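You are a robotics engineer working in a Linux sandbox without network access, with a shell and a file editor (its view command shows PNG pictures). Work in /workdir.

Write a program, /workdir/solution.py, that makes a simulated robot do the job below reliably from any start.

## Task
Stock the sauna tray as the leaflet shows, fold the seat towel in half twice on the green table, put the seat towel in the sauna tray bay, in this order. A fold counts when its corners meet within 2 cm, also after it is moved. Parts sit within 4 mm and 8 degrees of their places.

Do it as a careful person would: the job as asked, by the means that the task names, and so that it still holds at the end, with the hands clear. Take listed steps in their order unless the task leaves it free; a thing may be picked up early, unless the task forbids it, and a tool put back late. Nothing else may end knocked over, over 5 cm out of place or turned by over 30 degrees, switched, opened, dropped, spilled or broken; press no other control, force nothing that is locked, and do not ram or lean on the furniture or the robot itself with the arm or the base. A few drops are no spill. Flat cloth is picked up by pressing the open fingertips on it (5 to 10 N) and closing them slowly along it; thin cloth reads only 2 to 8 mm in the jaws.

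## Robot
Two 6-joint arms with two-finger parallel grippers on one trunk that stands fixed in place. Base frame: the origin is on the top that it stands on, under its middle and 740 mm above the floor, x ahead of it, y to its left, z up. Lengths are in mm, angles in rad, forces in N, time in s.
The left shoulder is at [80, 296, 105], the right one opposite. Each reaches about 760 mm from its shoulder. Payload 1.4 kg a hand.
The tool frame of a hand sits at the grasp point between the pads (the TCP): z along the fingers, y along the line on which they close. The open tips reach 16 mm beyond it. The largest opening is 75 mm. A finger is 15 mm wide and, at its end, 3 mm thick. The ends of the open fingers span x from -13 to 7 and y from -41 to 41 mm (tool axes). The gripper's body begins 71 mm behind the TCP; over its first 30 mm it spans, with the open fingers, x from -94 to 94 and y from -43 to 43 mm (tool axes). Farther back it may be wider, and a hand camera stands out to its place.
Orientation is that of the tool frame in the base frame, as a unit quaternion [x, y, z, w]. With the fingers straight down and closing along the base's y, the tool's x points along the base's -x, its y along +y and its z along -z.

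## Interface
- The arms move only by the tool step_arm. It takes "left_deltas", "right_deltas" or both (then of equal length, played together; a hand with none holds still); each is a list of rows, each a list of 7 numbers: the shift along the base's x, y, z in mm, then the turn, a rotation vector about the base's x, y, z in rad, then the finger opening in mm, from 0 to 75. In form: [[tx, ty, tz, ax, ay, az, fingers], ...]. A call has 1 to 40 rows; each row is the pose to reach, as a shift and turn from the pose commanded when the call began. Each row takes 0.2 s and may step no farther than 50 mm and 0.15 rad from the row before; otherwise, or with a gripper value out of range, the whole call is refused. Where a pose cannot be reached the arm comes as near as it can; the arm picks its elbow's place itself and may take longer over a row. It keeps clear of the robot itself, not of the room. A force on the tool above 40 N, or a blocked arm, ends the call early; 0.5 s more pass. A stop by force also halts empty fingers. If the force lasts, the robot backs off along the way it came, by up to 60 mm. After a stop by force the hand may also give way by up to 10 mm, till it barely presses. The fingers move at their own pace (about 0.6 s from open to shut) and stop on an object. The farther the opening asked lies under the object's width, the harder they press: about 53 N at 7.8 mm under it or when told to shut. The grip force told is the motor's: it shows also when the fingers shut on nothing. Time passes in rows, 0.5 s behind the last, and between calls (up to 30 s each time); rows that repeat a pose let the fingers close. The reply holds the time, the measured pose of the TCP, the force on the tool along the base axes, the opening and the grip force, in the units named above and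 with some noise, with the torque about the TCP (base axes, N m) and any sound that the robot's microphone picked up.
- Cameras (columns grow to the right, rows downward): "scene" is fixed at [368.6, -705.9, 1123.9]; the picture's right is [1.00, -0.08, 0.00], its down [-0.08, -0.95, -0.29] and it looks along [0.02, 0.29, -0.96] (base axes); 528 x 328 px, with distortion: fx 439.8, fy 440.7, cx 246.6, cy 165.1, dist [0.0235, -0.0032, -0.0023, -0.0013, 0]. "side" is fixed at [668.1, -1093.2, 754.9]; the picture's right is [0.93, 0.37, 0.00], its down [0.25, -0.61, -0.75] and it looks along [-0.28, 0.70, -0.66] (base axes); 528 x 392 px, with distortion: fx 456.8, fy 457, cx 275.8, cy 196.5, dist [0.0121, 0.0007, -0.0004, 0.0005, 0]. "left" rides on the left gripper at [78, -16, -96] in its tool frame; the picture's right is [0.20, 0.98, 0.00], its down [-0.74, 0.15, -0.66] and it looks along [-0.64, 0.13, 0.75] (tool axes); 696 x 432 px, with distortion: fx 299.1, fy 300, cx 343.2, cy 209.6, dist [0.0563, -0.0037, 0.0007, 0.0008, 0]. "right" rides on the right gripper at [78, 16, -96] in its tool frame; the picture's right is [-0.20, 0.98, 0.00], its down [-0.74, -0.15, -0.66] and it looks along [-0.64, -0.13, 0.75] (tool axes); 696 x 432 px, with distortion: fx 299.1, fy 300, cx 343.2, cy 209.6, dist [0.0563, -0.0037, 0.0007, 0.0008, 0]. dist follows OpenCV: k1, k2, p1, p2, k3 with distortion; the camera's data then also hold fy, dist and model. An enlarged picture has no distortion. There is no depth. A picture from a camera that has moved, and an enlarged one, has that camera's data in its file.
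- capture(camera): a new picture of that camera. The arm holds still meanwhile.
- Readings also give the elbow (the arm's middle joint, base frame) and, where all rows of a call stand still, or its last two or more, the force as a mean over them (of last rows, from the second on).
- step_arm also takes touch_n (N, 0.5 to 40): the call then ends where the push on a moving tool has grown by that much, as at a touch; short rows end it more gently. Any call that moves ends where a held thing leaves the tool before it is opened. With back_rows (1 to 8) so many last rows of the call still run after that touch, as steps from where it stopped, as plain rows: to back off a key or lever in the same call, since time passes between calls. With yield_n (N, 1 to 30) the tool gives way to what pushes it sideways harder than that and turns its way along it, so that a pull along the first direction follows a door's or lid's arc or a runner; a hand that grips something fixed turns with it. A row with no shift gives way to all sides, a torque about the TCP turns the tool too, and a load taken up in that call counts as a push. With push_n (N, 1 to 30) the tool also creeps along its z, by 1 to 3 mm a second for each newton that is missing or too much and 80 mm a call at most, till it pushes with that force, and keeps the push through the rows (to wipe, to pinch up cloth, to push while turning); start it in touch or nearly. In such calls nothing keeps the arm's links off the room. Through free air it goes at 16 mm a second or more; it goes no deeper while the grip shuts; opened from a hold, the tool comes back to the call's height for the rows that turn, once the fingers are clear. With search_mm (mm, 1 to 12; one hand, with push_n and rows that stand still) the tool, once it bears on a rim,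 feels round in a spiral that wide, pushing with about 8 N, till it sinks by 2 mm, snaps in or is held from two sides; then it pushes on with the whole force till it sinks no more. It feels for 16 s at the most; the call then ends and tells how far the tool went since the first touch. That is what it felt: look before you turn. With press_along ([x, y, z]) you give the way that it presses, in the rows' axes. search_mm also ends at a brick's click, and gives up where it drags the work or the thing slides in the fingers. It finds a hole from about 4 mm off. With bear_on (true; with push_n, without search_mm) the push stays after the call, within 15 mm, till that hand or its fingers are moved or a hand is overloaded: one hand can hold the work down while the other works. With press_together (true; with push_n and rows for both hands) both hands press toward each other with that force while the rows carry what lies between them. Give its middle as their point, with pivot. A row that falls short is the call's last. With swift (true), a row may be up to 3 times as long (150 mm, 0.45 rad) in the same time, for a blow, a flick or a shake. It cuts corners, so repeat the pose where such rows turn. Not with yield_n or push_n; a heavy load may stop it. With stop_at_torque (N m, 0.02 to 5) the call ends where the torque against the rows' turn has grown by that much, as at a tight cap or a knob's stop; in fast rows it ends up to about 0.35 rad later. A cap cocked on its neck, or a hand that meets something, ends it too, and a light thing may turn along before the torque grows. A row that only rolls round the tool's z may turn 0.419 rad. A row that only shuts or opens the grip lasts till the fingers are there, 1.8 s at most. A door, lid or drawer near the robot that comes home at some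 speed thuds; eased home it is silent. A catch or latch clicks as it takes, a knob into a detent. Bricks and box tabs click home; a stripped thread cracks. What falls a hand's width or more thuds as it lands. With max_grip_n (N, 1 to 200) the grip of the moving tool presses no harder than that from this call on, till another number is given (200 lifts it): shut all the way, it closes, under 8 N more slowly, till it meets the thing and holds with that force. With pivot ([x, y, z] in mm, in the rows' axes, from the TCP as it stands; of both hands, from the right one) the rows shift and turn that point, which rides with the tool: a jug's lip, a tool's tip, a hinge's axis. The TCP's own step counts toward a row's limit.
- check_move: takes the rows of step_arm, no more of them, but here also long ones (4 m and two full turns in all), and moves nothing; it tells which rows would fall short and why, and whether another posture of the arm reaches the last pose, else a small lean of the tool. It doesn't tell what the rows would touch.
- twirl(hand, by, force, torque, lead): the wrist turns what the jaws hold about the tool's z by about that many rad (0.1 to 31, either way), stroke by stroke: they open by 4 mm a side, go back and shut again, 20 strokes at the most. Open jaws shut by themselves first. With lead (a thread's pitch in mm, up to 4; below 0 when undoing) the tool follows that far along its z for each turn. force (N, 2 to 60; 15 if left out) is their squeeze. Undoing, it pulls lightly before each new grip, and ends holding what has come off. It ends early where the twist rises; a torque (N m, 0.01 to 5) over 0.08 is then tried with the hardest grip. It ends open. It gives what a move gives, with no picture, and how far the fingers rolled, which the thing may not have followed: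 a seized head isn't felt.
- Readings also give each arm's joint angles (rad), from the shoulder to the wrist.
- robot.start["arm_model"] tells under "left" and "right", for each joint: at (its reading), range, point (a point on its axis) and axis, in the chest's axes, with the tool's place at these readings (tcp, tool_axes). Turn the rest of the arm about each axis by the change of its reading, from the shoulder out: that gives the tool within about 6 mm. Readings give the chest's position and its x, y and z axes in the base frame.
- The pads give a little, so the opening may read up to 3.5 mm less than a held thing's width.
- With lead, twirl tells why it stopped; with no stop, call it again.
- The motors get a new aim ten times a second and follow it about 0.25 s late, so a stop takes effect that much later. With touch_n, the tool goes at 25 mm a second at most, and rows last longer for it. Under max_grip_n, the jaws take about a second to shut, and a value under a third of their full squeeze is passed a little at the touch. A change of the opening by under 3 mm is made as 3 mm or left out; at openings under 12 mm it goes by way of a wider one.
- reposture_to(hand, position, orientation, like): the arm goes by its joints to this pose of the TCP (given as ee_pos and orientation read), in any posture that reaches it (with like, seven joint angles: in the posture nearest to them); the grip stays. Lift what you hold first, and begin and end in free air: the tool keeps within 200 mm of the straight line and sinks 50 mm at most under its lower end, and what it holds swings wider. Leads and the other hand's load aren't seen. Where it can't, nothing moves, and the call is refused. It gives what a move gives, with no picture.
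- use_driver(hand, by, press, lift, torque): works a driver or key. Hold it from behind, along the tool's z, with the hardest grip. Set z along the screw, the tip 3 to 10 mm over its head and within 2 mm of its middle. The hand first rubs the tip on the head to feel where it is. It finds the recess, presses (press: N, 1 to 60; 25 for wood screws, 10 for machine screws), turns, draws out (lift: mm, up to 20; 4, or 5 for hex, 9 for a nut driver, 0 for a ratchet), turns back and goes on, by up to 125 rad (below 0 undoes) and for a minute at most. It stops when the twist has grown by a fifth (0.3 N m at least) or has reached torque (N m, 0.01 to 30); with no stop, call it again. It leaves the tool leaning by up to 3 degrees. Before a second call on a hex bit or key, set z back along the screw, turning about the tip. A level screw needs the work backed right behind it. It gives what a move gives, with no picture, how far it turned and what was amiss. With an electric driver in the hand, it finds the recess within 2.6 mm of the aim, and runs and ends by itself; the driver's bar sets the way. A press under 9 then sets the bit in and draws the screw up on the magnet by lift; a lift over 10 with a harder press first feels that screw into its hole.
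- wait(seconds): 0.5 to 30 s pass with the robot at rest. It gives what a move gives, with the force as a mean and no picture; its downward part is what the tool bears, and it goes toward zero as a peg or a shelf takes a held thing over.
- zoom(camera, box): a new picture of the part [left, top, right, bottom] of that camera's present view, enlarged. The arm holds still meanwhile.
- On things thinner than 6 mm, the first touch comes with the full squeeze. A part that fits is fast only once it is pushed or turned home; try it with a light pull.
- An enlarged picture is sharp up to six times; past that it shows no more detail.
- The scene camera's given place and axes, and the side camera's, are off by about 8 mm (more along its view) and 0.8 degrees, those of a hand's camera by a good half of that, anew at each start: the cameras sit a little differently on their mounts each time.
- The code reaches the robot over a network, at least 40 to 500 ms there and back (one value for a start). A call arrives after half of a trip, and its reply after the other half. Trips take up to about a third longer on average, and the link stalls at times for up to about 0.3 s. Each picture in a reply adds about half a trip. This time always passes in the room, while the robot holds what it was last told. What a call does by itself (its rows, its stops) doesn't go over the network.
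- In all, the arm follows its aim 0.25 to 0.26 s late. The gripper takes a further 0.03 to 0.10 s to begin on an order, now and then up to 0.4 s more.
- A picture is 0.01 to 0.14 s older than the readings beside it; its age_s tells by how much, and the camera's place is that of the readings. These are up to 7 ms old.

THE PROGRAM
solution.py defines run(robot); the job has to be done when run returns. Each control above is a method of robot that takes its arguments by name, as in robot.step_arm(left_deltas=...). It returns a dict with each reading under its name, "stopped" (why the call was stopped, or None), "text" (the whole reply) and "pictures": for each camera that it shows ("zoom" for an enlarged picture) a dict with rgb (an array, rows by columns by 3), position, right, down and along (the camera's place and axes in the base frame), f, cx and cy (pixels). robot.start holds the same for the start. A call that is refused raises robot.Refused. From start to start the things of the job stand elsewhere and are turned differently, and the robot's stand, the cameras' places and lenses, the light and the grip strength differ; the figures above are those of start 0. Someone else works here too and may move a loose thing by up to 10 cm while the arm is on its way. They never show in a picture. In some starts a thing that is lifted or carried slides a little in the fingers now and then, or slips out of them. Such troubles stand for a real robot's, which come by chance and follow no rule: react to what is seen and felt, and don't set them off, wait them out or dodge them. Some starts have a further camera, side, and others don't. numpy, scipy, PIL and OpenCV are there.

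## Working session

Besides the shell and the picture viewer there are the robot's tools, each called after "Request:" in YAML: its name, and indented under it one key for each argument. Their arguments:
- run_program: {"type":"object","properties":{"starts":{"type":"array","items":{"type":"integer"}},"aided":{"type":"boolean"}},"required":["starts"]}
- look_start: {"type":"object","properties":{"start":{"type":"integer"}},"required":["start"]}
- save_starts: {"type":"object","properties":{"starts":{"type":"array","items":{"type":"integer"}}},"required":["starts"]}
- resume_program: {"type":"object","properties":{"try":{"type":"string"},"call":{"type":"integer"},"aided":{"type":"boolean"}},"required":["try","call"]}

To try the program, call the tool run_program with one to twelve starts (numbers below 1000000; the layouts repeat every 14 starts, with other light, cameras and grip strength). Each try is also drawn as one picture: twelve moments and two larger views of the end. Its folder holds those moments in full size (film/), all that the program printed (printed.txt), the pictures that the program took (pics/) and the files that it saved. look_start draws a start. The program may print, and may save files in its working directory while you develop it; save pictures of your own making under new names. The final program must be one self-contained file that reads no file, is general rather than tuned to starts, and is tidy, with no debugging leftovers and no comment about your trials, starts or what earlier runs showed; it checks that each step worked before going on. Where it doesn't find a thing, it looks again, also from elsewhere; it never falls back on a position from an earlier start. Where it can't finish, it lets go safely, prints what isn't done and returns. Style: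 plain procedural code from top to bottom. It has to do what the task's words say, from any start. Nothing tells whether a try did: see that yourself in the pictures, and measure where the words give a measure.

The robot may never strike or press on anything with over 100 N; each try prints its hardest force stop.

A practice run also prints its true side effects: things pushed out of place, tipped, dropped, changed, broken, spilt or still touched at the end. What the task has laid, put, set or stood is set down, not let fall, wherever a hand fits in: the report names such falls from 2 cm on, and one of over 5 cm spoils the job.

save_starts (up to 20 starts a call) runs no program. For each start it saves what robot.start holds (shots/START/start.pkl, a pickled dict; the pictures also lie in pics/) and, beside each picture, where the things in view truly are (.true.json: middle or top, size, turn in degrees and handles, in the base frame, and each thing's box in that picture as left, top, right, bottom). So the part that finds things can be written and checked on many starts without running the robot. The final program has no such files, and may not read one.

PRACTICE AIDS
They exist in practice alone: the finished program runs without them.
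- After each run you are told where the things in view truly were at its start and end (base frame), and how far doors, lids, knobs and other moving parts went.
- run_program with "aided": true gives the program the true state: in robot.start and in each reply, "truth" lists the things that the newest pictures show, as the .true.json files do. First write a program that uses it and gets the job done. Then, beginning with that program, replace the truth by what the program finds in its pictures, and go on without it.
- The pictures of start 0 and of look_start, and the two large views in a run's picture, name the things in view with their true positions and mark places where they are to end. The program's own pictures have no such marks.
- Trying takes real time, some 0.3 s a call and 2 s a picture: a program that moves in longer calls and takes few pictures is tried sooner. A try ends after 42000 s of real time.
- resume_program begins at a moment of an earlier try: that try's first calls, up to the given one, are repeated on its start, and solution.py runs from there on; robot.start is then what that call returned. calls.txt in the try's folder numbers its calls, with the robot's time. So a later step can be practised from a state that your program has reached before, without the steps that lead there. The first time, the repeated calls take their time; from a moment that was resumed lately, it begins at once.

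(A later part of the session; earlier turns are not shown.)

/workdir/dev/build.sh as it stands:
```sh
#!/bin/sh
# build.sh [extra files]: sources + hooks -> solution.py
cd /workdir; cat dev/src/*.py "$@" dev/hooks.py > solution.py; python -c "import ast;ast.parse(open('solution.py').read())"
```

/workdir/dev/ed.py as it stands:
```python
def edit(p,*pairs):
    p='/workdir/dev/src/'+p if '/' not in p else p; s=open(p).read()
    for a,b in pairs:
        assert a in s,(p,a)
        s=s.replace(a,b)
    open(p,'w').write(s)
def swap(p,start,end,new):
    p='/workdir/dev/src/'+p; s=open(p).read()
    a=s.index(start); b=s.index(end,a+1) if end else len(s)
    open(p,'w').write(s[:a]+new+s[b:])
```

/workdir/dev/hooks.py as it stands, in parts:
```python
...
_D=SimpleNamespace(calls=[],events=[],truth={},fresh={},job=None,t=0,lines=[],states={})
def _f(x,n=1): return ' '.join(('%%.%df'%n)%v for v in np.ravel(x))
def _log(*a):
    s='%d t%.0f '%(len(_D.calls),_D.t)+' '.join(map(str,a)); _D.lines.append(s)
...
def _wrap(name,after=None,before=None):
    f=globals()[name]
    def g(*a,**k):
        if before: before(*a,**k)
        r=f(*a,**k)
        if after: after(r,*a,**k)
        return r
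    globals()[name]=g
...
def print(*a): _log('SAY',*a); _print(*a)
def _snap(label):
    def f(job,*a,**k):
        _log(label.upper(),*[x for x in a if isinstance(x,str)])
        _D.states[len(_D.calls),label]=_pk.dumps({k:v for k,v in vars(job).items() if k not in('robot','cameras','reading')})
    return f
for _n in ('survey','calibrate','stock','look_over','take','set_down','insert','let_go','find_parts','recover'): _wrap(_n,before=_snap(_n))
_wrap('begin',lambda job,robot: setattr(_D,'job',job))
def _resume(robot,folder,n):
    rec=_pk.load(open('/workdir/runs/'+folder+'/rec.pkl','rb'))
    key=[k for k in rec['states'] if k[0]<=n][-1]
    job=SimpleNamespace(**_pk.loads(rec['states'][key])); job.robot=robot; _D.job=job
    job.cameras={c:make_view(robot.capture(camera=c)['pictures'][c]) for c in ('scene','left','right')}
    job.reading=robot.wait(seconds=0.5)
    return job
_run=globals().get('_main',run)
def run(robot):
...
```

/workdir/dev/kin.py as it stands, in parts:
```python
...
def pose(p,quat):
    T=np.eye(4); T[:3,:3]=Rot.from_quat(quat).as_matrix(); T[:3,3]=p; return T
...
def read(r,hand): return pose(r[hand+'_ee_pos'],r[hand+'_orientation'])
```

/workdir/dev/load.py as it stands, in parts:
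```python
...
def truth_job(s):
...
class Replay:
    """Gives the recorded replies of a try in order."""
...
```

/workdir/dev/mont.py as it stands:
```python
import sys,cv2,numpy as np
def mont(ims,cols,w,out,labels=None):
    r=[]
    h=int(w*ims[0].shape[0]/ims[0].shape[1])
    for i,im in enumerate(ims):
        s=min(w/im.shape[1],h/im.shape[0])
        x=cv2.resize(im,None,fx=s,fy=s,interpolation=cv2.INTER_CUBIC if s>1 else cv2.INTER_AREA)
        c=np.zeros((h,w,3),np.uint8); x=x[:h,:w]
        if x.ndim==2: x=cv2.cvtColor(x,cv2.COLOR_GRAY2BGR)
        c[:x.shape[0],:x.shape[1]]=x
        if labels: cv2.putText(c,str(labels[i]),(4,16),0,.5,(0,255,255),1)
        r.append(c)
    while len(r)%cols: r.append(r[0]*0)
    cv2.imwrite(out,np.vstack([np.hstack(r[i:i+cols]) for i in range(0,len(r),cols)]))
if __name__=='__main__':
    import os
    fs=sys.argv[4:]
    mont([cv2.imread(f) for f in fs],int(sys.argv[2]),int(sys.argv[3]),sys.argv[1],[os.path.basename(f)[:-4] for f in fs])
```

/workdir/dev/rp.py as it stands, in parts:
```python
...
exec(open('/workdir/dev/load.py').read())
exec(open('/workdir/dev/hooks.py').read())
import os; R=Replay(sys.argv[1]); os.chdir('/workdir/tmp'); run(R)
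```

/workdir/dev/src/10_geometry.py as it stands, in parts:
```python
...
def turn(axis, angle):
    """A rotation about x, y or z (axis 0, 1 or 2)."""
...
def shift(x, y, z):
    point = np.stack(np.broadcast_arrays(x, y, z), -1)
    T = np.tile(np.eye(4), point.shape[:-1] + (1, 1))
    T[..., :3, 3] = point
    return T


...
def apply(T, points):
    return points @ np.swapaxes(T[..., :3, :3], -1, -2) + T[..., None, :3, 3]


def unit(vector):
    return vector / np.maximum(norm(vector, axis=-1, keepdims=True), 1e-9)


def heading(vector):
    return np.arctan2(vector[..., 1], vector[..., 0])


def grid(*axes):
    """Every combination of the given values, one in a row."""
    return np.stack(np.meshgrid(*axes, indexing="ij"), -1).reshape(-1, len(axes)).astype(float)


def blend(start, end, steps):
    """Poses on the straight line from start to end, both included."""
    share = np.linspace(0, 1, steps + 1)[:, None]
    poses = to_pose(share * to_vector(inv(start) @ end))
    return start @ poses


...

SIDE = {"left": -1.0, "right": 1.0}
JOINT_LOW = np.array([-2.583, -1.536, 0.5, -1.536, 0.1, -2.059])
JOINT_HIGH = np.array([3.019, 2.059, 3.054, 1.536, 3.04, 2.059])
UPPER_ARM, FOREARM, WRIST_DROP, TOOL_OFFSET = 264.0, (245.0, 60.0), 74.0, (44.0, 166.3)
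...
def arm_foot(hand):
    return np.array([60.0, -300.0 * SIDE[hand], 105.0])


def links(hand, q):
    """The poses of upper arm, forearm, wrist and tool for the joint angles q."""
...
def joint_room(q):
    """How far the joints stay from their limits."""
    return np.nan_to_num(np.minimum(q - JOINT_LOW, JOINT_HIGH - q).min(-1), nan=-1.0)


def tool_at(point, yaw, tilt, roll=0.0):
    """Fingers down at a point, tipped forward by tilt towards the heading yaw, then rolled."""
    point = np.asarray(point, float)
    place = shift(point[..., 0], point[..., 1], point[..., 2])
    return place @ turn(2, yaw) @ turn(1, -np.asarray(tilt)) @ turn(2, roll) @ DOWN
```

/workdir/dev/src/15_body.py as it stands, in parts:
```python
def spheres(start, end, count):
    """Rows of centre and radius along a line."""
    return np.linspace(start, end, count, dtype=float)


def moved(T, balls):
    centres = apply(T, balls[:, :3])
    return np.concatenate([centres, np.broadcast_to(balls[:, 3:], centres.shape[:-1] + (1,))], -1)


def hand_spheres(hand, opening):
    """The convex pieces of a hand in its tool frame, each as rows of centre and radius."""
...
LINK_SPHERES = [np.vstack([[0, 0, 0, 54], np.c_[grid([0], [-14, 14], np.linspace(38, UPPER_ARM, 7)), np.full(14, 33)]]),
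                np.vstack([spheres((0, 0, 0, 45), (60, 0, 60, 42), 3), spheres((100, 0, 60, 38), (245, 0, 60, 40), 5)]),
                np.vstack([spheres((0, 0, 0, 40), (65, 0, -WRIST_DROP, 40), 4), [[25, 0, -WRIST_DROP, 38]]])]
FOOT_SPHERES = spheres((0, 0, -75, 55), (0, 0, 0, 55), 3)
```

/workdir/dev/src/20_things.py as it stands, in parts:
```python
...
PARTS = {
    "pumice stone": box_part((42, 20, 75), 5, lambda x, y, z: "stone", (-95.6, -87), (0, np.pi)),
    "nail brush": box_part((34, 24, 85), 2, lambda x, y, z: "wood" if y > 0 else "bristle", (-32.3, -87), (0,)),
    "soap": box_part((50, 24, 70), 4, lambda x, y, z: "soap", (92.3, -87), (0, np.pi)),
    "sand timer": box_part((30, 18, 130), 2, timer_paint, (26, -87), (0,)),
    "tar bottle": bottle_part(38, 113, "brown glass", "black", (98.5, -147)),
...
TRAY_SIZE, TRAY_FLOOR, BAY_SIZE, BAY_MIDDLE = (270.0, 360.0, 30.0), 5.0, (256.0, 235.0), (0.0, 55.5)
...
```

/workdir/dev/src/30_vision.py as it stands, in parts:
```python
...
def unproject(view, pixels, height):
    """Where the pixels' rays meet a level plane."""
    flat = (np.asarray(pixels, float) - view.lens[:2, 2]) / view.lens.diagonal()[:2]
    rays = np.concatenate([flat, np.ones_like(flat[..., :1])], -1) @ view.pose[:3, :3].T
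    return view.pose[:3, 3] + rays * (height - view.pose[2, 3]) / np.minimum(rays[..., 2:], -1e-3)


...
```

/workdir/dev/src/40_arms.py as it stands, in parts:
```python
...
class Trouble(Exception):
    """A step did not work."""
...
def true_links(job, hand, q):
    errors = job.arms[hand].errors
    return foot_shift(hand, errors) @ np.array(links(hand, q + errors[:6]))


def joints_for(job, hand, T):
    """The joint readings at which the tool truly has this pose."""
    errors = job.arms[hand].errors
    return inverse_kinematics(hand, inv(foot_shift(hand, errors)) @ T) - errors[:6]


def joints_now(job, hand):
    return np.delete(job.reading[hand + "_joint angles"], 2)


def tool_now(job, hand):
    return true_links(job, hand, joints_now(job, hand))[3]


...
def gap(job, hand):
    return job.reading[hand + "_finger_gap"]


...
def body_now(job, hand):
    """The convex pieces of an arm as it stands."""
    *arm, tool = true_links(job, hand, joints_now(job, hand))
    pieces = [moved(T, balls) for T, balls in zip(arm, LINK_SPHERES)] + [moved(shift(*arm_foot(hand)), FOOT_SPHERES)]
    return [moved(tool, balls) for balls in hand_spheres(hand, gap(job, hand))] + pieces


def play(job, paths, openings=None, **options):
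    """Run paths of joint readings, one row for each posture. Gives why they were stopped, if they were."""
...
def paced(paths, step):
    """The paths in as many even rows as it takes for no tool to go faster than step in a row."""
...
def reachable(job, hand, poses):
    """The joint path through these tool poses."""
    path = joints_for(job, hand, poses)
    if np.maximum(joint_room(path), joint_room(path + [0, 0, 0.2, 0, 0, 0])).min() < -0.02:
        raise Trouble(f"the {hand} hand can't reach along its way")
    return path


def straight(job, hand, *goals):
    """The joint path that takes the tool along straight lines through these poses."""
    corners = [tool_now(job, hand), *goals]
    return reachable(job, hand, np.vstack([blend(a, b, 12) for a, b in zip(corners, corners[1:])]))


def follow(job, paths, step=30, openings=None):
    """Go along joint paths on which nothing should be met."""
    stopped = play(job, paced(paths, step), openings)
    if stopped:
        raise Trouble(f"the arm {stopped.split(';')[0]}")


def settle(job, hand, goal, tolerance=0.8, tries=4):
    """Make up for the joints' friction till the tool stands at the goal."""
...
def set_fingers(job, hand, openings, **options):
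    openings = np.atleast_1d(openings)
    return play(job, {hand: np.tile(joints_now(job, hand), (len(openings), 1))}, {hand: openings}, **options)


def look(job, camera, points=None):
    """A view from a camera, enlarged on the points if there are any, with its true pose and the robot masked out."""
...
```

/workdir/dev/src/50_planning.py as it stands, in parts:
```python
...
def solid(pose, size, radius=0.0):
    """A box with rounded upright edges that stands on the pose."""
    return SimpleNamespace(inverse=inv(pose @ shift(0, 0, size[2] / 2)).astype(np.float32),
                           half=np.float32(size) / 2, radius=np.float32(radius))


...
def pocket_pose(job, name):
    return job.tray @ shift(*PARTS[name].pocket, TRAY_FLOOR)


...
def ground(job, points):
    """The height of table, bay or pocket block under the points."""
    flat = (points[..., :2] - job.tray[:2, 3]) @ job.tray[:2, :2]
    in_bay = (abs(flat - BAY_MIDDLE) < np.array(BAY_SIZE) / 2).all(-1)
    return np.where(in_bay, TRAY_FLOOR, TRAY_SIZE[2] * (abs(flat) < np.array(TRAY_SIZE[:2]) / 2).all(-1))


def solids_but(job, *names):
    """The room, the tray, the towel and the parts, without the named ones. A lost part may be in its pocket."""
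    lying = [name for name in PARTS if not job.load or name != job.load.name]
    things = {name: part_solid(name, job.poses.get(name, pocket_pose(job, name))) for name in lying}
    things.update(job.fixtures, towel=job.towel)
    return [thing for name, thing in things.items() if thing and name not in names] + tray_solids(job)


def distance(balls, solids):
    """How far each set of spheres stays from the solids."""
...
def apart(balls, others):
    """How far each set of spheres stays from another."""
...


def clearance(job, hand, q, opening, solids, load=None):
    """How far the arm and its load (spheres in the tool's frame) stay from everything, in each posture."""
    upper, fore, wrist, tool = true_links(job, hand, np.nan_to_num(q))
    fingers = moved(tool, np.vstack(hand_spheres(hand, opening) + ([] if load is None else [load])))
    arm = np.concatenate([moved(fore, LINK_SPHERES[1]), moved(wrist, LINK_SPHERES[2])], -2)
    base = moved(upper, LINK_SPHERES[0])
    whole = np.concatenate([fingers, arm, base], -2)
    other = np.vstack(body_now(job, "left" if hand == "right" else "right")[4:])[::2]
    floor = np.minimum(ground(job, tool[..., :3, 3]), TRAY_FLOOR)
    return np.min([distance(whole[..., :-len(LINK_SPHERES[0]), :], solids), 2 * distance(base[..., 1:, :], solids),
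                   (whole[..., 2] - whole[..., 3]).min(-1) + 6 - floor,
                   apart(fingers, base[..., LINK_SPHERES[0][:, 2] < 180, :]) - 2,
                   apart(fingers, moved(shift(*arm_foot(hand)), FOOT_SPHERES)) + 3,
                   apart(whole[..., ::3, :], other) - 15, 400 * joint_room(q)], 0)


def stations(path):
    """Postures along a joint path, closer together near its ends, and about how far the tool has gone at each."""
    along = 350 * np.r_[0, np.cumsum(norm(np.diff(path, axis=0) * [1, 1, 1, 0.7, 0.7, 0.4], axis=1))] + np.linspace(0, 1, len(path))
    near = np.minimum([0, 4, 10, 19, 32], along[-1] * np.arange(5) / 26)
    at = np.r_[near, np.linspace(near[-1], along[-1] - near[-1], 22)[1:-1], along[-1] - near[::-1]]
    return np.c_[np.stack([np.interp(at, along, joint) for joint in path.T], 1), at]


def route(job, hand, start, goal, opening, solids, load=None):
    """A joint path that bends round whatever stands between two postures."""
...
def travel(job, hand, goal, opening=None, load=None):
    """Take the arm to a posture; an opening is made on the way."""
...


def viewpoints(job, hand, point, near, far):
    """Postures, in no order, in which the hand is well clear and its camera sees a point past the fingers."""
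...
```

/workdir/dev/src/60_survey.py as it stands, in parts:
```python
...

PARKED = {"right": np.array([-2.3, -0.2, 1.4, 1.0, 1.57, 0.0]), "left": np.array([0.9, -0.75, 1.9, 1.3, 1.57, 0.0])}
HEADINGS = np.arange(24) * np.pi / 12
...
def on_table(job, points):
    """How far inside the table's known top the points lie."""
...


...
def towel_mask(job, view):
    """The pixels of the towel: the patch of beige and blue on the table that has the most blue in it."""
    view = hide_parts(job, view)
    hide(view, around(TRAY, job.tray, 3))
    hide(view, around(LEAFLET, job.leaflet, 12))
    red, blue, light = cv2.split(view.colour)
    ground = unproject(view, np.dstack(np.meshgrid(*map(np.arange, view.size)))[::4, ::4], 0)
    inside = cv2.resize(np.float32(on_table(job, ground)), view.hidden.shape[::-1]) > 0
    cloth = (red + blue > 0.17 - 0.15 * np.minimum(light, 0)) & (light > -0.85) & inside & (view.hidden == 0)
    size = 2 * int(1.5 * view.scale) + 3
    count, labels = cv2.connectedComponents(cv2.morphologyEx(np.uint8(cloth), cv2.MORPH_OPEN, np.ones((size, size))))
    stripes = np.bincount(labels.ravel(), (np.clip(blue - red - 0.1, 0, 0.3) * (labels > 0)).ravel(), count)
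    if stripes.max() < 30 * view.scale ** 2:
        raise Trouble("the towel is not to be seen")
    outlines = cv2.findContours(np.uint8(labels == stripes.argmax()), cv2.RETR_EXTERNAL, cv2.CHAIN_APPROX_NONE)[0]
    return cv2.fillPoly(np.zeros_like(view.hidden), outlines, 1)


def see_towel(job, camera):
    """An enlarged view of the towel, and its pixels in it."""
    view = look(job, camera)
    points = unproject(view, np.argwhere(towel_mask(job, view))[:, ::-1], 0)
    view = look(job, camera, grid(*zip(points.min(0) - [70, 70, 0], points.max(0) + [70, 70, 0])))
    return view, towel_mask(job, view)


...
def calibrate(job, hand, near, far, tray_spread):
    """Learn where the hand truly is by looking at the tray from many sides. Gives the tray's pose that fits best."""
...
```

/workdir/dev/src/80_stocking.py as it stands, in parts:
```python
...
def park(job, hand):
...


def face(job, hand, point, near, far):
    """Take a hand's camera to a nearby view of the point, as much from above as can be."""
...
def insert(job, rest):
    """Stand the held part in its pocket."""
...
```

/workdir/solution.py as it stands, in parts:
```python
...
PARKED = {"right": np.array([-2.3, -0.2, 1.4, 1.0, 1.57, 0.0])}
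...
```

View /workdir/tmp/m.png

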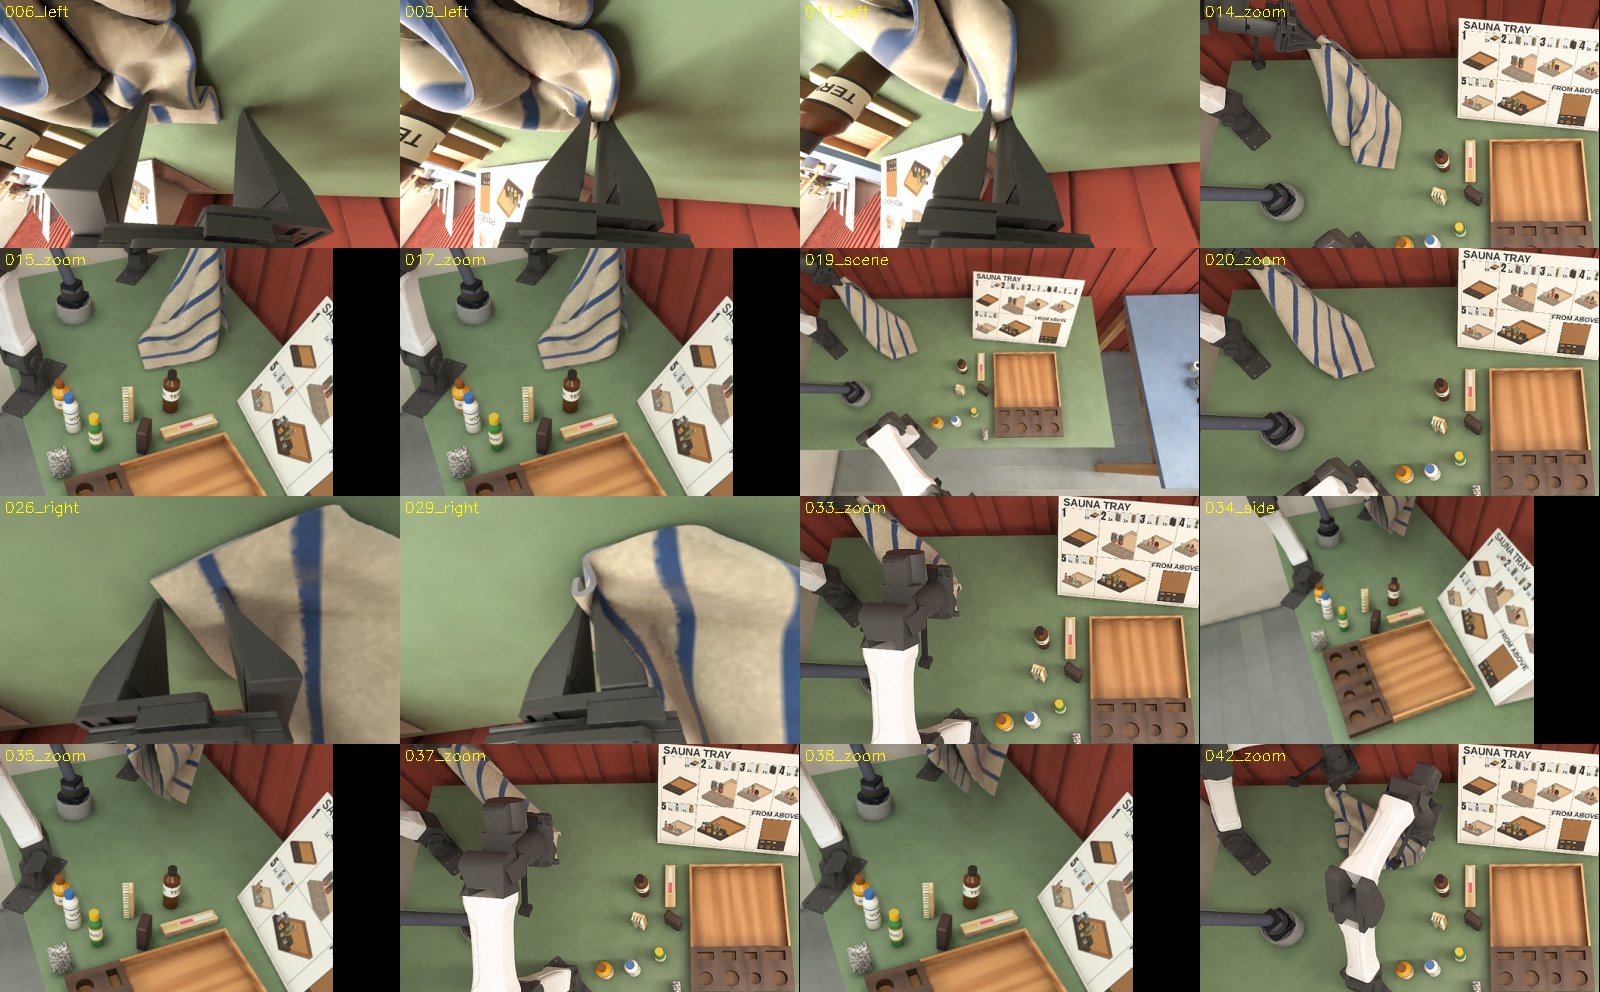

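```bash
cd /workdir && cat > dev/src/90_cloth.py <<'EOF'


# ---------------------------------------------------------------- handling cloth

TOWEL_SIDE, TIP_LENGTH, PINCH_OPENING = 340.0, 16.0, 50.0


def within_reach(job, hand, poses, leans=np.arange(0, 1.8, 0.02)):
    """Joint readings for the poses, each tipped outward as far as it takes to reach it."""
    places = poses[..., None, :3, 3]
    outward = shift(*np.moveaxis(places, -1, 0)) @ turn(2, heading(places - arm_foot(hand)))
    q = joints_for(job, hand, outward @ turn(1, -leans) @ inv(outward) @ poses[..., None, :, :])
    first = np.minimum(joint_room(q), 0.08).argmax(-1)
    return np.take_along_axis(q, first[..., None, None], -2)[..., 0, :]


def best_frame(job, stops, cloth):
    """The frame on the table in which the hands have most room at their stops and the cloth lies clear.

    A stop is a point and the hand's heading there, NaN if any will do; cloth is a rectangle's two ranges.
    """
    x, y, yaw = grid(np.arange(60, 520, 20), np.arange(-460, 340, 20), np.arange(48) * np.pi / 24).T
    frames = shift(x, y, 0) @ turn(2, yaw)
    patch = apply(frames, grid(np.linspace(*cloth[0], 6), np.linspace(*cloth[1], 6), [20]))
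    feet = [solid(shift(*arm_foot(hand)[:2], 0), (130, 130, 110), 65) for hand in SIDE]
    solids = solids_but(job, "towel")
    room = np.minimum(distance(np.insert(patch, 3, 0, -1), solids + feet), on_table(job, patch).min(1))
    for hand, rows in stops.items():
        for *point, facing in rows:
            kept = np.argsort(-room)[:min(2500, (room > -20).sum())]
            frames, room = frames[kept], room[kept]
            places = apply(frames, np.array([point]))[:, 0]
            yaw = heading(places - arm_foot(hand)) if np.isnan(facing) else heading(frames[:, :3, 0]) + facing
            q = within_reach(job, hand, tool_at(places, yaw, 0), np.arange(0, 1.8 if point[2] > 30 else 0.05, 0.15))
            room = np.minimum(room, own_clearance(job, hand, q, 30, solids)[0])
    return frames[room.argmax()], room.max()
EOF
python - <<'EOF'
exec(open('/workdir/dev/ed.py').read())
swap('50_planning.py','def clearance(job','def stations','''def own_clearance(job, hand, q, opening, solids, load=None):
    """How far the arm and its load (spheres in the tool's frame) stay from solids and itself; and all its spheres."""
    upper, fore, wrist, tool = true_links(job, hand, np.nan_to_num(q))
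    fingers = moved(tool, np.vstack(hand_spheres(hand, opening) + ([] if load is None else [load])))
    base = moved(upper, LINK_SPHERES[0])
    arm = np.concatenate([fingers, moved(fore, LINK_SPHERES[1]), moved(wrist, LINK_SPHERES[2])], -2)
    return np.min([distance(arm, solids), 2 * distance(base[..., 1:, :], solids),
                   apart(fingers, base[..., LINK_SPHERES[0][:, 2] < 180, :]) - 2,
                   apart(fingers, moved(shift(*arm_foot(hand)), FOOT_SPHERES)) + 3,
                   400 * joint_room(q)], 0), np.concatenate([arm, base], -2)


def clearance(job, hand, q, opening, solids, load=None):
    """How far the arm and its load stay from everything, in each posture."""
    room, whole = own_clearance(job, hand, q, opening, solids, load)
    floor = np.minimum(ground(job, whole[..., 0, :]), TRAY_FLOOR)
    other = np.vstack(body_now(job, OTHER[hand])[4:])[::2]
    return np.min([room, (whole[..., 2] - whole[..., 3]).min(-1) + 6 - floor, apart(whole[..., ::3, :], other) - 15], 0)


''')
edit('15_body.py' if 'SIDE = {' in open('/workdir/dev/src/15_body.py').read() else '10_geometry.py',('SIDE = {"left": -1.0, "right": 1.0}\n','SIDE = {"left": -1.0, "right": 1.0}\nOTHER = {"left": "right", "right": "left"}\n'))
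EOF
cat > dev/t29.py <<'EOF'
exec(open('dev/load.py').read())
N=np.nan;H=np.pi/2
for s in (0,8):
    job=truth_job(s); job.poses={n:pocket_pose(job,n) for n in PARTS}; print(job.leaflet[:2,3])
    def show(name,stops,cloth):
        t=time.time(); F,room=best_frame(job,stops,cloth)
        print(name,'room %.0f'%room,'yaw %.0f'%np.degrees(heading(F[:3,0])),{h:apply(F,np.array(r)[:,:3])[:,:2].round().astype(int).tolist() for h,r in stops.items()},'%.1fs'%(time.time()-t))
    for h in SIDE: show('drag '+h,{h:[(455,0,45,N),(-50,0,490,N),(200,0,260,N)],OTHER[h]:[(10,0,16,N),(150,0,16,N)]},((-80,455),(-90,90)))
    for sg in (1,-1):
        show('tri %d'%sg,{h:[(-40,y,320,N),(130,y,170,N),(270,y,40,N)] for h,y in (('left',205*sg),('right',-205*sg))},((-40,270),(-170,170)))
        show('lay %d'%sg,{h:[(325,y,18,-H*np.sign(y)),(15,y,16,-H*np.sign(y)),(-30,y,380,-H*np.sign(y)),(170,y,190,-H*np.sign(y))] for h,y in (('left',150*sg),('right',-150*sg))},((-30,340),(-170,170)))
EOF
python dev/t29.py
```

```text
[ 661.76 -298.24]
drag left room 73 yaw -83 {'left': [[299, -331], [233, 170], [266, -78]], 'right': [[241, 110], [260, -29]]} 0.8s
drag right room 55 yaw -68 {'right': [[414, -260], [221, 206], [317, -25]], 'left': [[244, 151], [297, 21]]} 0.8s
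tri 1 room 35 yaw -172 {'left': [[486, -258], [318, -280], [179, -298]], 'right': [[433, 148], [264, 126], [126, 108]]} 0.8s
lay 1 room 8 yaw -22 {'left': [[458, 14], [171, 133], [130, 150], [314, 74]], 'right': [[343, -263], [56, -144], [15, -127], [200, -204]]} 0.7s
tri -1 room 30 yaw 7 {'left': [[167, -308], [336, -286], [474, -268]], 'right': [[114, 98], [282, 120], [421, 138]]} 0.9s
lay -1 room 11 yaw -165 {'left': [[127, -39], [427, 41], [470, 53], [277, 1]], 'right': [[205, -329], [504, -249], [548, -237], [355, -289]]} 0.6s
[ 651.19 -345.58]
drag left room 73 yaw -83 {'left': [[299, -331], [233, 170], [266, -78]], 'right': [[241, 110], [260, -29]]} 0.6s
drag right room 52 yaw -75 {'right': [[318, -319], [187, 168], [252, -73]], 'left': [[203, 110], [239, -25]]} 0.7s
tri 1 room 32 yaw 180 {'left': [[460, -285], [290, -285], [150, -285]], 'right': [[460, 125], [290, 125], [150, 125]]} 0.8s
lay 1 room 8 yaw -22 {'left': [[458, 14], [171, 133], [130, 150], [314, 74]], 'right': [[343, -263], [56, -144], [15, -127], [200, -204]]} 0.6s
tri -1 room 35 yaw 60 {'left': [[398, -317], [483, -170], [553, -49]], 'right': [[42, -112], [127, 35], [197, 156]]} 0.8s
lay -1 room 10 yaw 158 {'left': [[177, 143], [464, 24], [505, 7], [320, 84]], 'right': [[62, -134], [349, -253], [390, -270], [206, -194]]} 0.6s
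```

```bash
cd /workdir && cat > dev/t29.py <<'EOF'
exec(open('dev/load.py').read())
job=truth_job(0); job.poses={n:pocket_pose(job,n) for n in PARTS}; job.towel=None
def setq(h,q): job.reading=dict(job.reading); job.reading[h+'_joint angles']=np.insert(q,2,0)
setq('right',PARKED['right'])
for q in ([0.9,-0.75,1.9,1.3,1.57,0],[2.7,-0.2,1.4,1.0,1.57,0],[2.7,-0.6,1.9,1.6,1.57,0],[-2.4,-0.2,1.4,1.0,1.57,0],[1.75,-0.75,1.9,1.5,1.57,0],[0.4,-0.9,1.7,1.3,1.57,0]):
    q=np.array(q); T=links('left',q); print(q,T[3][:3,3],T[2][:3,3],T[1][:3,3],clearance(job,'left',q,75,solids_but(job)))
    try:
        t=time.time();p=route(job,'left',joints_now(job,'left'),q,75,solids_but(job)); print('  route',clearance(job,'left',p,75,solids_but(job)).min(),time.time()-t)
    except Trouble as e: print(e)
EOF
python dev/t29.py; python dev/mont.py tmp/m.png 3 528 shots/3/pics/*scene.png shots/4/pics/*scene.png shots/8/pics/*scene.png shots/3/pics/*side.png shots/5/pics/*side.png shots/8/pics/*left.png 2>&1 | tail -1; ls shots/3/pics shots/8/pics
```

```text
[ 0.9  -0.75  1.9   1.3   1.57  0.  ] [158.44 175.74 239.86] [ 84.35 269.32 453.01] [-39.43 425.3  298.17] 57.0
  route -21.301605224609375 0.01247715950012207
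[ 2.7  -0.2   1.4   1.    1.57  0.  ] [-249.74  153.72  331.45] [-97.45 225.57 508.44] [ 89.34 313.87 363.74] 57.0
  route -21.301605224609375 0.580657958984375
[ 2.7  -0.6   1.9   1.6   1.57  0.  ] [-35.64 254.93 202.39] [-22.23 261.13 446.24] [176.68 355.16 322.89] -25.600000000000023
no room for the left arm at its goal
[-2.4  -0.2   1.4   1.    1.57  0.  ] [-192.5   531.48  331.45] [-68.42 417.64 508.44] [ 83.93 278.08 363.74] 57.0
  route -21.301605224609375 0.5486912727355957
[ 1.75 -0.75  1.9   1.5   1.57  0.  ] [ 39.58 188.04 220.4 ] [ 53.02 261.46 453.01] [ 88.51 457.39 298.17] 14.400000000000013
  route -21.301605224609375 0.3102302551269531
[ 0.4  -0.9   1.7   1.3   1.57  0.  ] [181.87 248.33 323.54] [ 11.32 320.58 482.84] [-112.05  372.74  269.11] 57.0
  route -21.301605224609375 0.012322187423706055
shots/3/pics:
000_left.json
000_left.png
000_left.true.json
000_right.json
000_right.png
000_right.true.json
000_scene.json
000_scene.png
000_scene.true.json
000_side.json
000_side.png
000_side.true.json

shots/8/pics:
000_left.json
000_left.png
000_left.true.json
000_right.json
000_right.png
000_right.true.json
000_scene.json
000_scene.png
000_scene.true.json
000_side.json
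000_side.png
000_side.true.json
```

View /workdir/tmp/m.png

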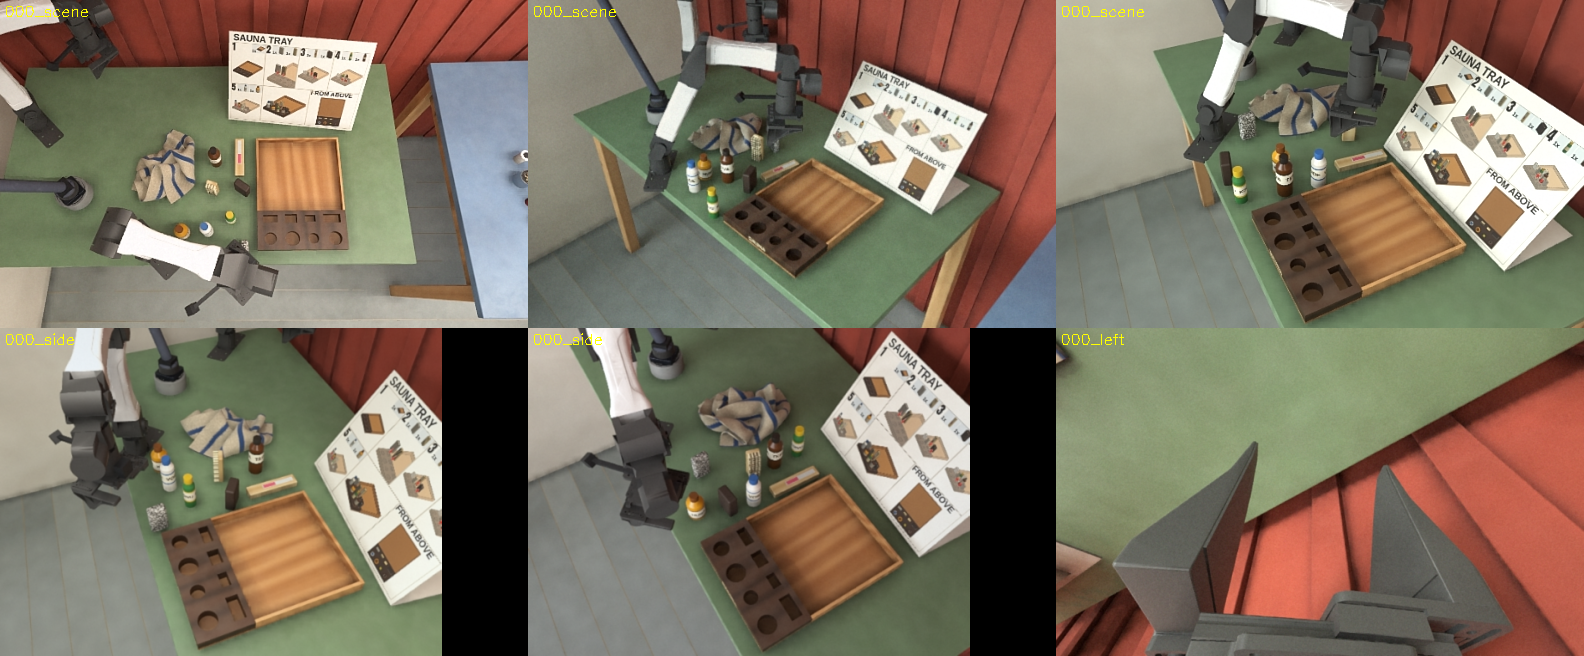

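```bash
cd /workdir
cat > dev/src/90_cloth.py <<'EOF'


# ---------------------------------------------------------------- seeing the towel

TOWEL_SIDE, TOWEL_THICKNESS = 340.0, 4.0


def towel_outline(job, hand):
    """The towel's outline as the hand's camera sees it: rows of x, y, z and whether it is a true edge, 2 mm apart."""
    view = look(job, hand)
    view.scale = view.lens[0, 0] / view.pose[2, 3]
    mask, table = towel_mask(job, view)
    pixels = max(cv2.findContours(mask, cv2.RETR_EXTERNAL, cv2.CHAIN_APPROX_NONE)[0], key=len)[:, 0]
    true_edge = cv2.dilate(table, np.ones((7, 7)))[pixels[:, 1], pixels[:, 0]] * (pixels.min(1) > 2) * (pixels < view.size - 3).all(1)
    rows = np.c_[unproject(view, cv2.blur(np.float32(pixels), (1, 5)), TOWEL_THICKNESS / 2), true_edge]
    along = np.r_[0, np.cumsum(np.minimum(norm(np.diff(rows[:, :2], axis=0), axis=1), 20))]
    return np.stack([np.interp(np.arange(0, along[-1], 2), along, column) for column in rows.T], 1)


def corner_at(edge, index):
    """The corner near a point of the outline: its place, its two edges' directions, and how far each runs straight."""
    lines, runs = [], []
    for way in (-1, 1):
        rows = edge[(index + way * np.arange(6, 110)) % len(edge)]
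        dx, dy, x, y = cv2.fitLine(np.float32(rows[:20, :2]), cv2.DIST_HUBER, 0, 0.01, 0.01)[:, 0]
        start, direction = np.array([x, y, rows[0, 2]]), np.array([dx, dy, 0]) * np.sign((rows[19] - rows[0])[:2] @ [dx, dy])
        off = norm(np.cross(rows[:, :3] - start, direction), axis=1)
        lines.append((start, direction))
        runs.append(12 + 2 * np.cumprod((off < 3 + 0.2 * np.arange(len(rows))) & (rows[:, 3] > 0.5)).sum())
    (a, along_a), (b, along_b) = lines
    point = a + along_a * np.linalg.lstsq(np.c_[along_a, -along_b], b - a, rcond=None)[0][0]
    square = abs(along_a @ along_b) < 0.35 and norm(point - edge[index, :3]) < 12 and min(runs) > 35
    return SimpleNamespace(point=point if square else edge[index, :3], square=square, runs=np.array(runs), index=index,
                           edges=np.array([along_a, along_b]), inward=unit(along_a + along_b))


def farthest(edge, direction):
    """The corner that sticks out most in a direction."""
    return corner_at(edge, np.where(edge[:, 3] > 0.5, edge[:, :3] @ direction, -np.inf).argmax())


# ---------------------------------------------------------------- handling cloth

TIP_LENGTH, PINCH_OPENING, PINCH_FORCE = 16.0, 44.0, 7
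RADIAL = np.nan


def within_reach(job, hand, poses, leans=np.arange(0, 1.8, 0.02)):
    """Joint readings for the poses, each tipped outward as far as it takes to reach it."""
    places = poses[..., None, :3, 3]
    outward = shift(*np.moveaxis(places, -1, 0)) @ turn(2, heading(places - arm_foot(hand)))
    q = joints_for(job, hand, outward @ turn(1, -leans) @ inv(outward) @ poses[..., None, :, :])
    first = np.minimum(joint_room(q), 0.08).argmax(-1)
    return np.take_along_axis(q, first[..., None, None], -2)[..., 0, :]


def stop_pose(hand, frame, stop):
    """The upright tool pose for a stop: a point in the frame and the hand's heading there, or RADIAL."""
    point = apply(frame, np.array([stop[:3]], float))[..., 0, :]
    return tool_at(point, heading(point - arm_foot(hand)) if np.isnan(stop[3]) else heading(frame[..., :3, 0]) + stop[3], 0)


def mirrored(hand, stops):
    """Stops that are given for the left hand, for either hand."""
    return np.array(stops, float) * [1, -SIDE[hand], 1, -SIDE[hand]]


def find_desk(job):
    """The frame on the table in which the hands have the most room for the towel; x points away from the robot."""
    stops = [(15, 155, 16, -np.pi / 2), (230, 155, 100, -np.pi / 2), (270, 155, 45, RADIAL), (90, 265, 45, RADIAL)]
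    x, y, yaw = grid(np.arange(120, 261, 10), np.arange(-80, 81, 10), np.arange(-0.3, 0.31, 0.1)).T
    frames = shift(x, y, 0) @ turn(2, yaw)
    room = [own_clearance(job, hand, within_reach(job, hand, stop_pose(hand, frames, stop), np.arange(0, 1, 0.1)), 50, solids_but(job))[0]
            for hand in SIDE for stop in mirrored(hand, stops)]
    job.desk = frames[(np.min(room, 0) - 40 * abs(yaw)).argmax()]


def holds_cloth(job, hand):
    return 1.0 < gap(job, hand) < 35 and job.arms[hand].opening == 0


def sweep(job, ways, frame=None, step=22, **options):
    """Take the cloth along straight lines through each hand's stops."""
    paths = {}
    for hand, stops in ways.items():
        corners = [tool_now(job, hand)] + [stop_pose(hand, job.desk if frame is None else frame, stop) for stop in stops]
        paths[hand] = within_reach(job, hand, np.vstack([blend(a, b, 12) for a, b in zip(corners, corners[1:])]))
        room = own_clearance(job, hand, paths[hand], 10, solids_but(job, "towel"))[0]
        if room.min() < min(room[0], 0) - 3:
            raise Trouble(f"no room for the {hand} arm to move the towel")
    stopped = play(job, paced(paths, step), **options)
    if not all(holds_cloth(job, hand) for hand in ways):
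        raise Trouble("the towel slipped out of the fingers")
    if stopped and not options:
        raise Trouble(f"the arm {stopped.split(';')[0]}")


def pinch_pose(job, hand, spot, inward):
    """The roomiest pose in which the shut fingertips stand on a spot, closing along the direction inward."""
    yaw, tilt = grid(heading(inward) + np.array([-1, 1]) * np.pi / 2, np.arange(0, 0.61, 0.1)).T
    poses = tool_at(np.tile(spot * [1, 1, 0] + [0, 0, TIP_LENGTH], (len(yaw), 1)), yaw, tilt)
    q = joints_for(job, hand, shift(*-inward * PINCH_OPENING / 2) @ shift(0, 0, [[6], [50]]) @ poses)
    room = clearance(job, hand, q, PINCH_OPENING, solids_but(job, "towel"))
    score = np.minimum(room.min(0), 10) - 8 * tilt - 2 * abs(q[0, :, 5])
    best = np.nan_to_num(score, nan=-np.inf).argmax()
    if not room[:, best].min() > 0:
        raise Trouble(f"the {hand} hand has no room to pinch the towel")
    return poses[best]


def hover(job, hand, pose):
    travel(job, hand, joints_for(job, hand, shift(0, 0, 50) @ pose), PINCH_OPENING)


def pinch(job, hand, pose, inward):
    """Pin the cloth with one fingertip and sweep its edge against that one with the other."""
    openings = np.r_[np.linspace(PINCH_OPENING, 4, 9), 0, 0]
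    poses = shift(*np.outer(-inward, np.maximum(openings - 6, 0) / 2)) @ pose
    follow(job, {hand: straight(job, hand, shift(0, 0, 30) @ poses[0], shift(0, 0, 14) @ poses[0])}, 10)
    settle(job, hand, shift(0, 0, 14) @ poses[0], 1.5, 2)
    press = {"push_n": PINCH_FORCE, "press_along": [0, 0, -1]}
    set_fingers(job, hand, [PINCH_OPENING] * 6, **press)
    play(job, {hand: reachable(job, hand, poses @ inv(poses[0]) @ tool_now(job, hand))}, {hand: openings}, **press)
    if not holds_cloth(job, hand):
        raise Trouble("the fingers missed the towel")


def release(job, hand):
    """Lower the cloth to the table, open the fingers and lift them off."""
    tool = tool_now(job, hand)
    sweep(job, {hand: [(*tool[:2, 3], min(tool[2, 3], 32), heading(tool[:3, 1]) - np.pi / 2)]}, np.eye(4), 14)
    set_fingers(job, hand, [20, 35, PINCH_OPENING])
    follow(job, {hand: within_reach(job, hand, blend(tool_now(job, hand), shift(0, 0, 75) @ tool_now(job, hand), 6))}, 15)


# ---------------------------------------------------------------- spreading the towel

def on_desk(job, x, y):
    return apply(job.desk, np.array([[x, y, 0.0]]))[0]


def survey_towel(job, hand, point, reach=300):
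    face(job, hand, point, reach, reach + 70)
    return towel_outline(job, hand)


def take_tip(job, hand, tip, depth=20):
    """Pinch the towel by a tip of its outline, after a closer look."""
    hover(job, hand, pinch_pose(job, hand, tip.point + depth * tip.inward, tip.inward))
    edge = towel_outline(job, hand)
    edge[:, 3] *= norm(edge[:, :3] - tip.point, axis=1) < 70
    tip = farthest(edge, -tip.inward)
    pinch(job, hand, pinch_pose(job, hand, tip.point + depth * tip.inward, tip.inward), tip.inward)


def trail(job, hand):
    """Let the towel hang from one hand and draw it out on the table. Gives the outline, seen by the other hand."""
    here = apply(inv(job.desk), tool_now(job, hand)[None, :3, 3])[0]
    top, end = mirrored(hand, [(130, -110, 500, RADIAL), (90, 265, 110, RADIAL)])
    sweep(job, {hand: [(*here[:2], 60, RADIAL)]})
    park(job, OTHER[hand])
    sweep(job, {hand: [(*(here[:2] + top[:2]) / 2, 380, RADIAL), top]}, step=30)
    sweep(job, {hand: [end]})
    return survey_towel(job, OTHER[hand], on_desk(job, 120, 0.4 * top[1]))
EOF
python - <<'EOF'
exec(open('/workdir/dev/ed.py').read())
edit('60_survey.py',
('''    """The pixels of the towel: the patch of beige and blue on the table that has the most blue in it."""''','''    """The pixels of the towel, the patch of beige and blue on the table that has the most blue in it; and of the table."""'''),
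('''    cloth = (red + blue > 0.17 - 0.15 * np.minimum(light, 0)) & (light > -0.85) & inside & (view.hidden == 0)
''','''    green, usable = red + blue < 0.17 - 0.15 * np.minimum(light, 0), inside & (view.hidden == 0)
    cloth = ~green & (light > -0.85) & usable
'''),
('''    return cv2.fillPoly(np.zeros_like(view.hidden), outlines, 1)''','''    return cv2.fillPoly(np.zeros_like(view.hidden), outlines, 1), np.uint8(green & usable)'''),
('np.argwhere(towel_mask(job, view))[:, ::-1], 0)','np.argwhere(towel_mask(job, view)[0])[:, ::-1], 0)'),
('return view, towel_mask(job, view)\n','return view, towel_mask(job, view)[0]\n'),
('"left": np.array([0.9, -0.75, 1.9, 1.3, 1.57, 0.0])','"left": np.array([0.75, -0.85, 1.8, 1.3, 1.57, 0.0])'))
EOF
grep -n "hand_spheres\|def plan_\|^def " dev/src/70_grasps.py | head -20; tail -3 runs/021_start2/calls.txt; tail -5 runs/021_start2/log.txt; python - <<'EOF'
import pickle
for s in (2,8,11,6):
    r=pickle.load(open(f'/workdir/runs/021_start{s}/rec.pkl','rb')) if 0 else None
EOF
```

```text
8:def grasps_of(name):
18:    body = moved(tools, np.vstack(hand_spheres("right", 0)[4:]))
24:def some(grasps, chosen):
28:def backed_off(tool, length):
32:def rate_grasps(job, name, grasps, poses, play_room, solids):
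55:def rate_picks(job, name, grasps, *ignored):
63:def rate_insertions(job, name, grasps, *ignored):
72:def both(a, b):
77:def best_few(scores, count):
81:def flattened(job, name, pose):
92:def free_spots(job, name, stance, shunned):
105:def rate_relays(job, name, grasps, takers, onward, spots):
118:def plan_move(job, name, shunned=(), held=None):
152:def plan_step(job, name):
265 459.6 s step_arm
266 462.6 s step_arm
267 462.8 s zoom
264 t458   step r 2 d 0.0 0.0 0.0 at 328 -539 73 F -1 1 0 gap 46.2 0.0  
265 t460   step r 7 d -7.9 -0.9 74.6 at 322 -540 144 F -1 0 -0 gap 46.2 0.0  
266 t463   step r 11 d -44.3 17.7 22.5 at 277 -523 169 F -1 -1 -0 gap 46.2 0.0  
267 t463 seated lotion bottle 1.48 0.71
267 t463 END cpu 41 8
```

```bash
cd /workdir && python - <<'EOF'
exec(open('/workdir/dev/ed.py').read())
edit('/workdir/dev/hooks.py',
("""    job=SimpleNamespace(**_pk.loads(rec['states'][key])); job.robot=robot; _D.job=job
""","""    job=SimpleNamespace(**_pk.loads(rec['states'][key])); job.robot=robot; _D.job=job
    _D.calls+=[('old',{},{'pictures':{}})]*n; _D.states[n,'resume']=rec['states'][key]
    job.fixtures.update(trunk=solid(np.eye(4),(110,110,110),55),mast=solid(np.eye(4),(60,60,2000),30))
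"""),
("""    job.reading=robot.wait(seconds=0.5)
""","""    job.reading=robot.wait(seconds=0.5)
    for h in SIDE: job.arms[h].opening=0 if job.reading[h+'_grasp_force']>10 else job.reading[h+'_finger_gap']
"""),
("_wrap('begin'","""def _towel():
    t=_D.fresh.get('seat towel')
    return 'TRUE '+' | '.join(_f(c,0) for c in t['own_corners'])+' open %s'%t.get('lies_open') if t and 'own_corners' in t else ''
def _after_outline(edge,job,hand,*a):
    _D.events.append(('outline',len(_D.calls),edge)); _log(' outline',hand,len(edge),_towel())
_wrap('towel_outline',_after_outline)
def _after_corner(c,edge,*a):
    _D.events.append(('corner',len(_D.calls),c)); t=_D.fresh.get('seat towel'); err=''
    if t and 'own_corners' in t:
        d=c.point-np.array(t['own_corners']); i=norm(d,axis=1).argmin(); err='true#%d err %s'%(i,_f(d[i]))
    _log(' corner',_f(c.point[:2],0),'square' if c.square else 'BLUNT','%.0f'%np.degrees(np.arccos(c.edges[0]@c.edges[1])),'runs',c.runs,err)
_wrap('farthest',_after_corner)
def _peek(job,label='',at=(290,-20,0),size=330):
    look(job,'scene',grid([at[0]-size,at[0]+size],[at[1]-size,at[1]+size],[0])); _log('PEEK',label,_towel())
for _n in ('trail','pinch','release','take_tip','find_desk'): _wrap(_n,before=_snap(_n))
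_wrap('begin'"""))
EOF
cat > dev/x3.py <<'EOF'


def _main(robot):
    job=_resume(robot,'021_start2',267)
    job.load=None; job.stocked=list(PARTS); job.poses={n:pocket_pose(job,n) for n in PARTS}
    park(job,'right')
    calibrate(job,'left',480,720,(1,1,0.001))
    park(job,'left')
    heap=inv(job.towel.inverse)[:3,3]*[1,1,0]; job.towel=None
    find_desk(job); _log('desk',_f(job.desk[:2,3]),_f(np.degrees(heading(job.desk[:3,0]))))
    edge=survey_towel(job,'left',heap)
    middle=edge[:,:3].mean(0)
    far=np.where(edge[:,3]>.5,norm(edge[:,:3]-middle,axis=1),0).argmax()
    tip=farthest(edge,unit(edge[far,:3]-middle)); tip.inward=unit(middle-tip.point)
    take_tip(job,'left',tip)
    hand='left'
    for k in range(2):
        edge=trail(job,hand); _peek(job)
        tip=farthest(edge,unit((on_desk(job,120,0)-tool_now(job,hand)[:3,3])*[1,1,0]))
        if k==1: break
        take_tip(job,OTHER[hand],tip)
        look(job,OTHER[hand])
        release(job,hand); hand=OTHER[hand]
    _snap('end')(job)
EOF
sh dev/build.sh dev/x3.py; cat > dev/t30.py <<'EOF'
exec(open('dev/load.py').read())
R=Replay('021_start2'); job=R.job(267); job.load=None; job.poses={n:pocket_pose(job,n) for n in PARTS}
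job.fixtures.update(trunk=solid(np.eye(4),(110,110,110),55),mast=solid(np.eye(4),(60,60,2000),30))
job.towel=None
t=time.time(); find_desk(job); print(job.desk,time.time()-t)
stops = [(15, 155, 16, -np.pi / 2), (230, 155, 100, -np.pi / 2), (270, 155, 45, RADIAL), (90, 265, 45, RADIAL),(130,-110,500,RADIAL),(0,155,370,-np.pi/2)]
for hand in SIDE:
    for stop in mirrored(hand,stops):
        q=within_reach(job,hand,stop_pose(hand,job.desk,stop)); T=true_links(job,hand,q)[3]
        print(hand,stop,T[:3,3],'lean %.0f'%np.degrees(np.arccos(-T[2,2])),q,own_clearance(job,hand,q,50,solids_but(job))[0])
print(links('left',PARKED['left'])[3][:3,3], own_clearance(job,'left',PARKED['left'],75,solids_but(job))[0], inv(job.fixtures['wall'].inverse)@[0,-200,0,1])
print(len(viewpoints(job,'left',apply(job.tray, np.array([[0, -50, 30]]))[0],480,720)))
EOF
python dev/t30.py
```

```text
[[  1.  -0.   0. 210.]
 [  0.   1.   0.  80.]
 [  0.   0.   1.   0.]
 [  0.   0.   0.   1.]] 0.5216372013092041
left [ 15.   155.    16.    -1.57] [225. 235.  16.] lean 0 [ 0.58 -0.19  2.44  0.89  1.57 -0.99] 60.78264635731887
left [230.   155.   100.    -1.57] [440. 235. 100.] lean 0 [ 0.28  0.49  1.32  1.34  1.57 -1.29] 79.37213767404421
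left [270. 155.  45.  nan] [480. 235.  45.] lean 0 [0.15 0.84 0.95 1.35 1.57 0.  ] 75.28958320734756
left [ 90. 265.  45.  nan] [300. 345.  45.] lean 0 [-0.19  0.11  2.03  1.    1.57  0.  ] 71.93022174120782
left [ 130. -110.  500.   nan] [340. -30. 500.] lean 81 [0.87 0.19 0.59 0.94 1.57 0.  ] 37.169327323925394
left [  0.   155.   370.    -1.57] [210. 235. 370.] lean 64 [ 1.49 -0.71  1.56  1.52  2.49 -0.47] 8.154159166516628
right [  15.   -155.     16.      1.57] [225. -75.  16.] lean 0 [ 1.02  0.25  1.97  0.91  1.57 -0.57] 110.07195737033032
right [ 230.   -155.    100.      1.57] [440. -75. 100.] lean 5 [ 0.62  0.74  0.89  1.42  1.58 -0.98] 45.479005235593384
right [ 270. -155.   45.   nan] [480. -75.  45.] lean 7 [ 0.49  1.01  0.62  1.39  1.57 -0.03] 47.53485984255295
right [  90. -265.   45.   nan] [ 300. -185.   45.] lean 0 [ 0.45  0.19  1.93  1.02  1.57 -0.02] 92.71185008844404
right [130. 110. 500.  nan] [340. 190. 500.] lean 99 [ 1.05  0.44  0.65  0.32  1.58 -0.03] 61.79536023179901
right [   0.   -155.    370.      1.57] [210. -75. 370.] lean 46 [ 1.13 -0.17  1.06  1.45  1.68 -0.52] 32.46810591327414Traceback (most recent call last):
  File "/workdir/dev/t30.py", line 11, in <module>
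    print(links('left',PARKED['left'])[3][:3,3], own_clearance(job,'left',PARKED['left'],75,solids_but(job))[0], inv(job.fixtures['wall'].inverse)@[0,-200,0,1])
                                                                                                                     ~~~~~~~~~~~~^^^^^^^^
KeyError: 'wall'
```

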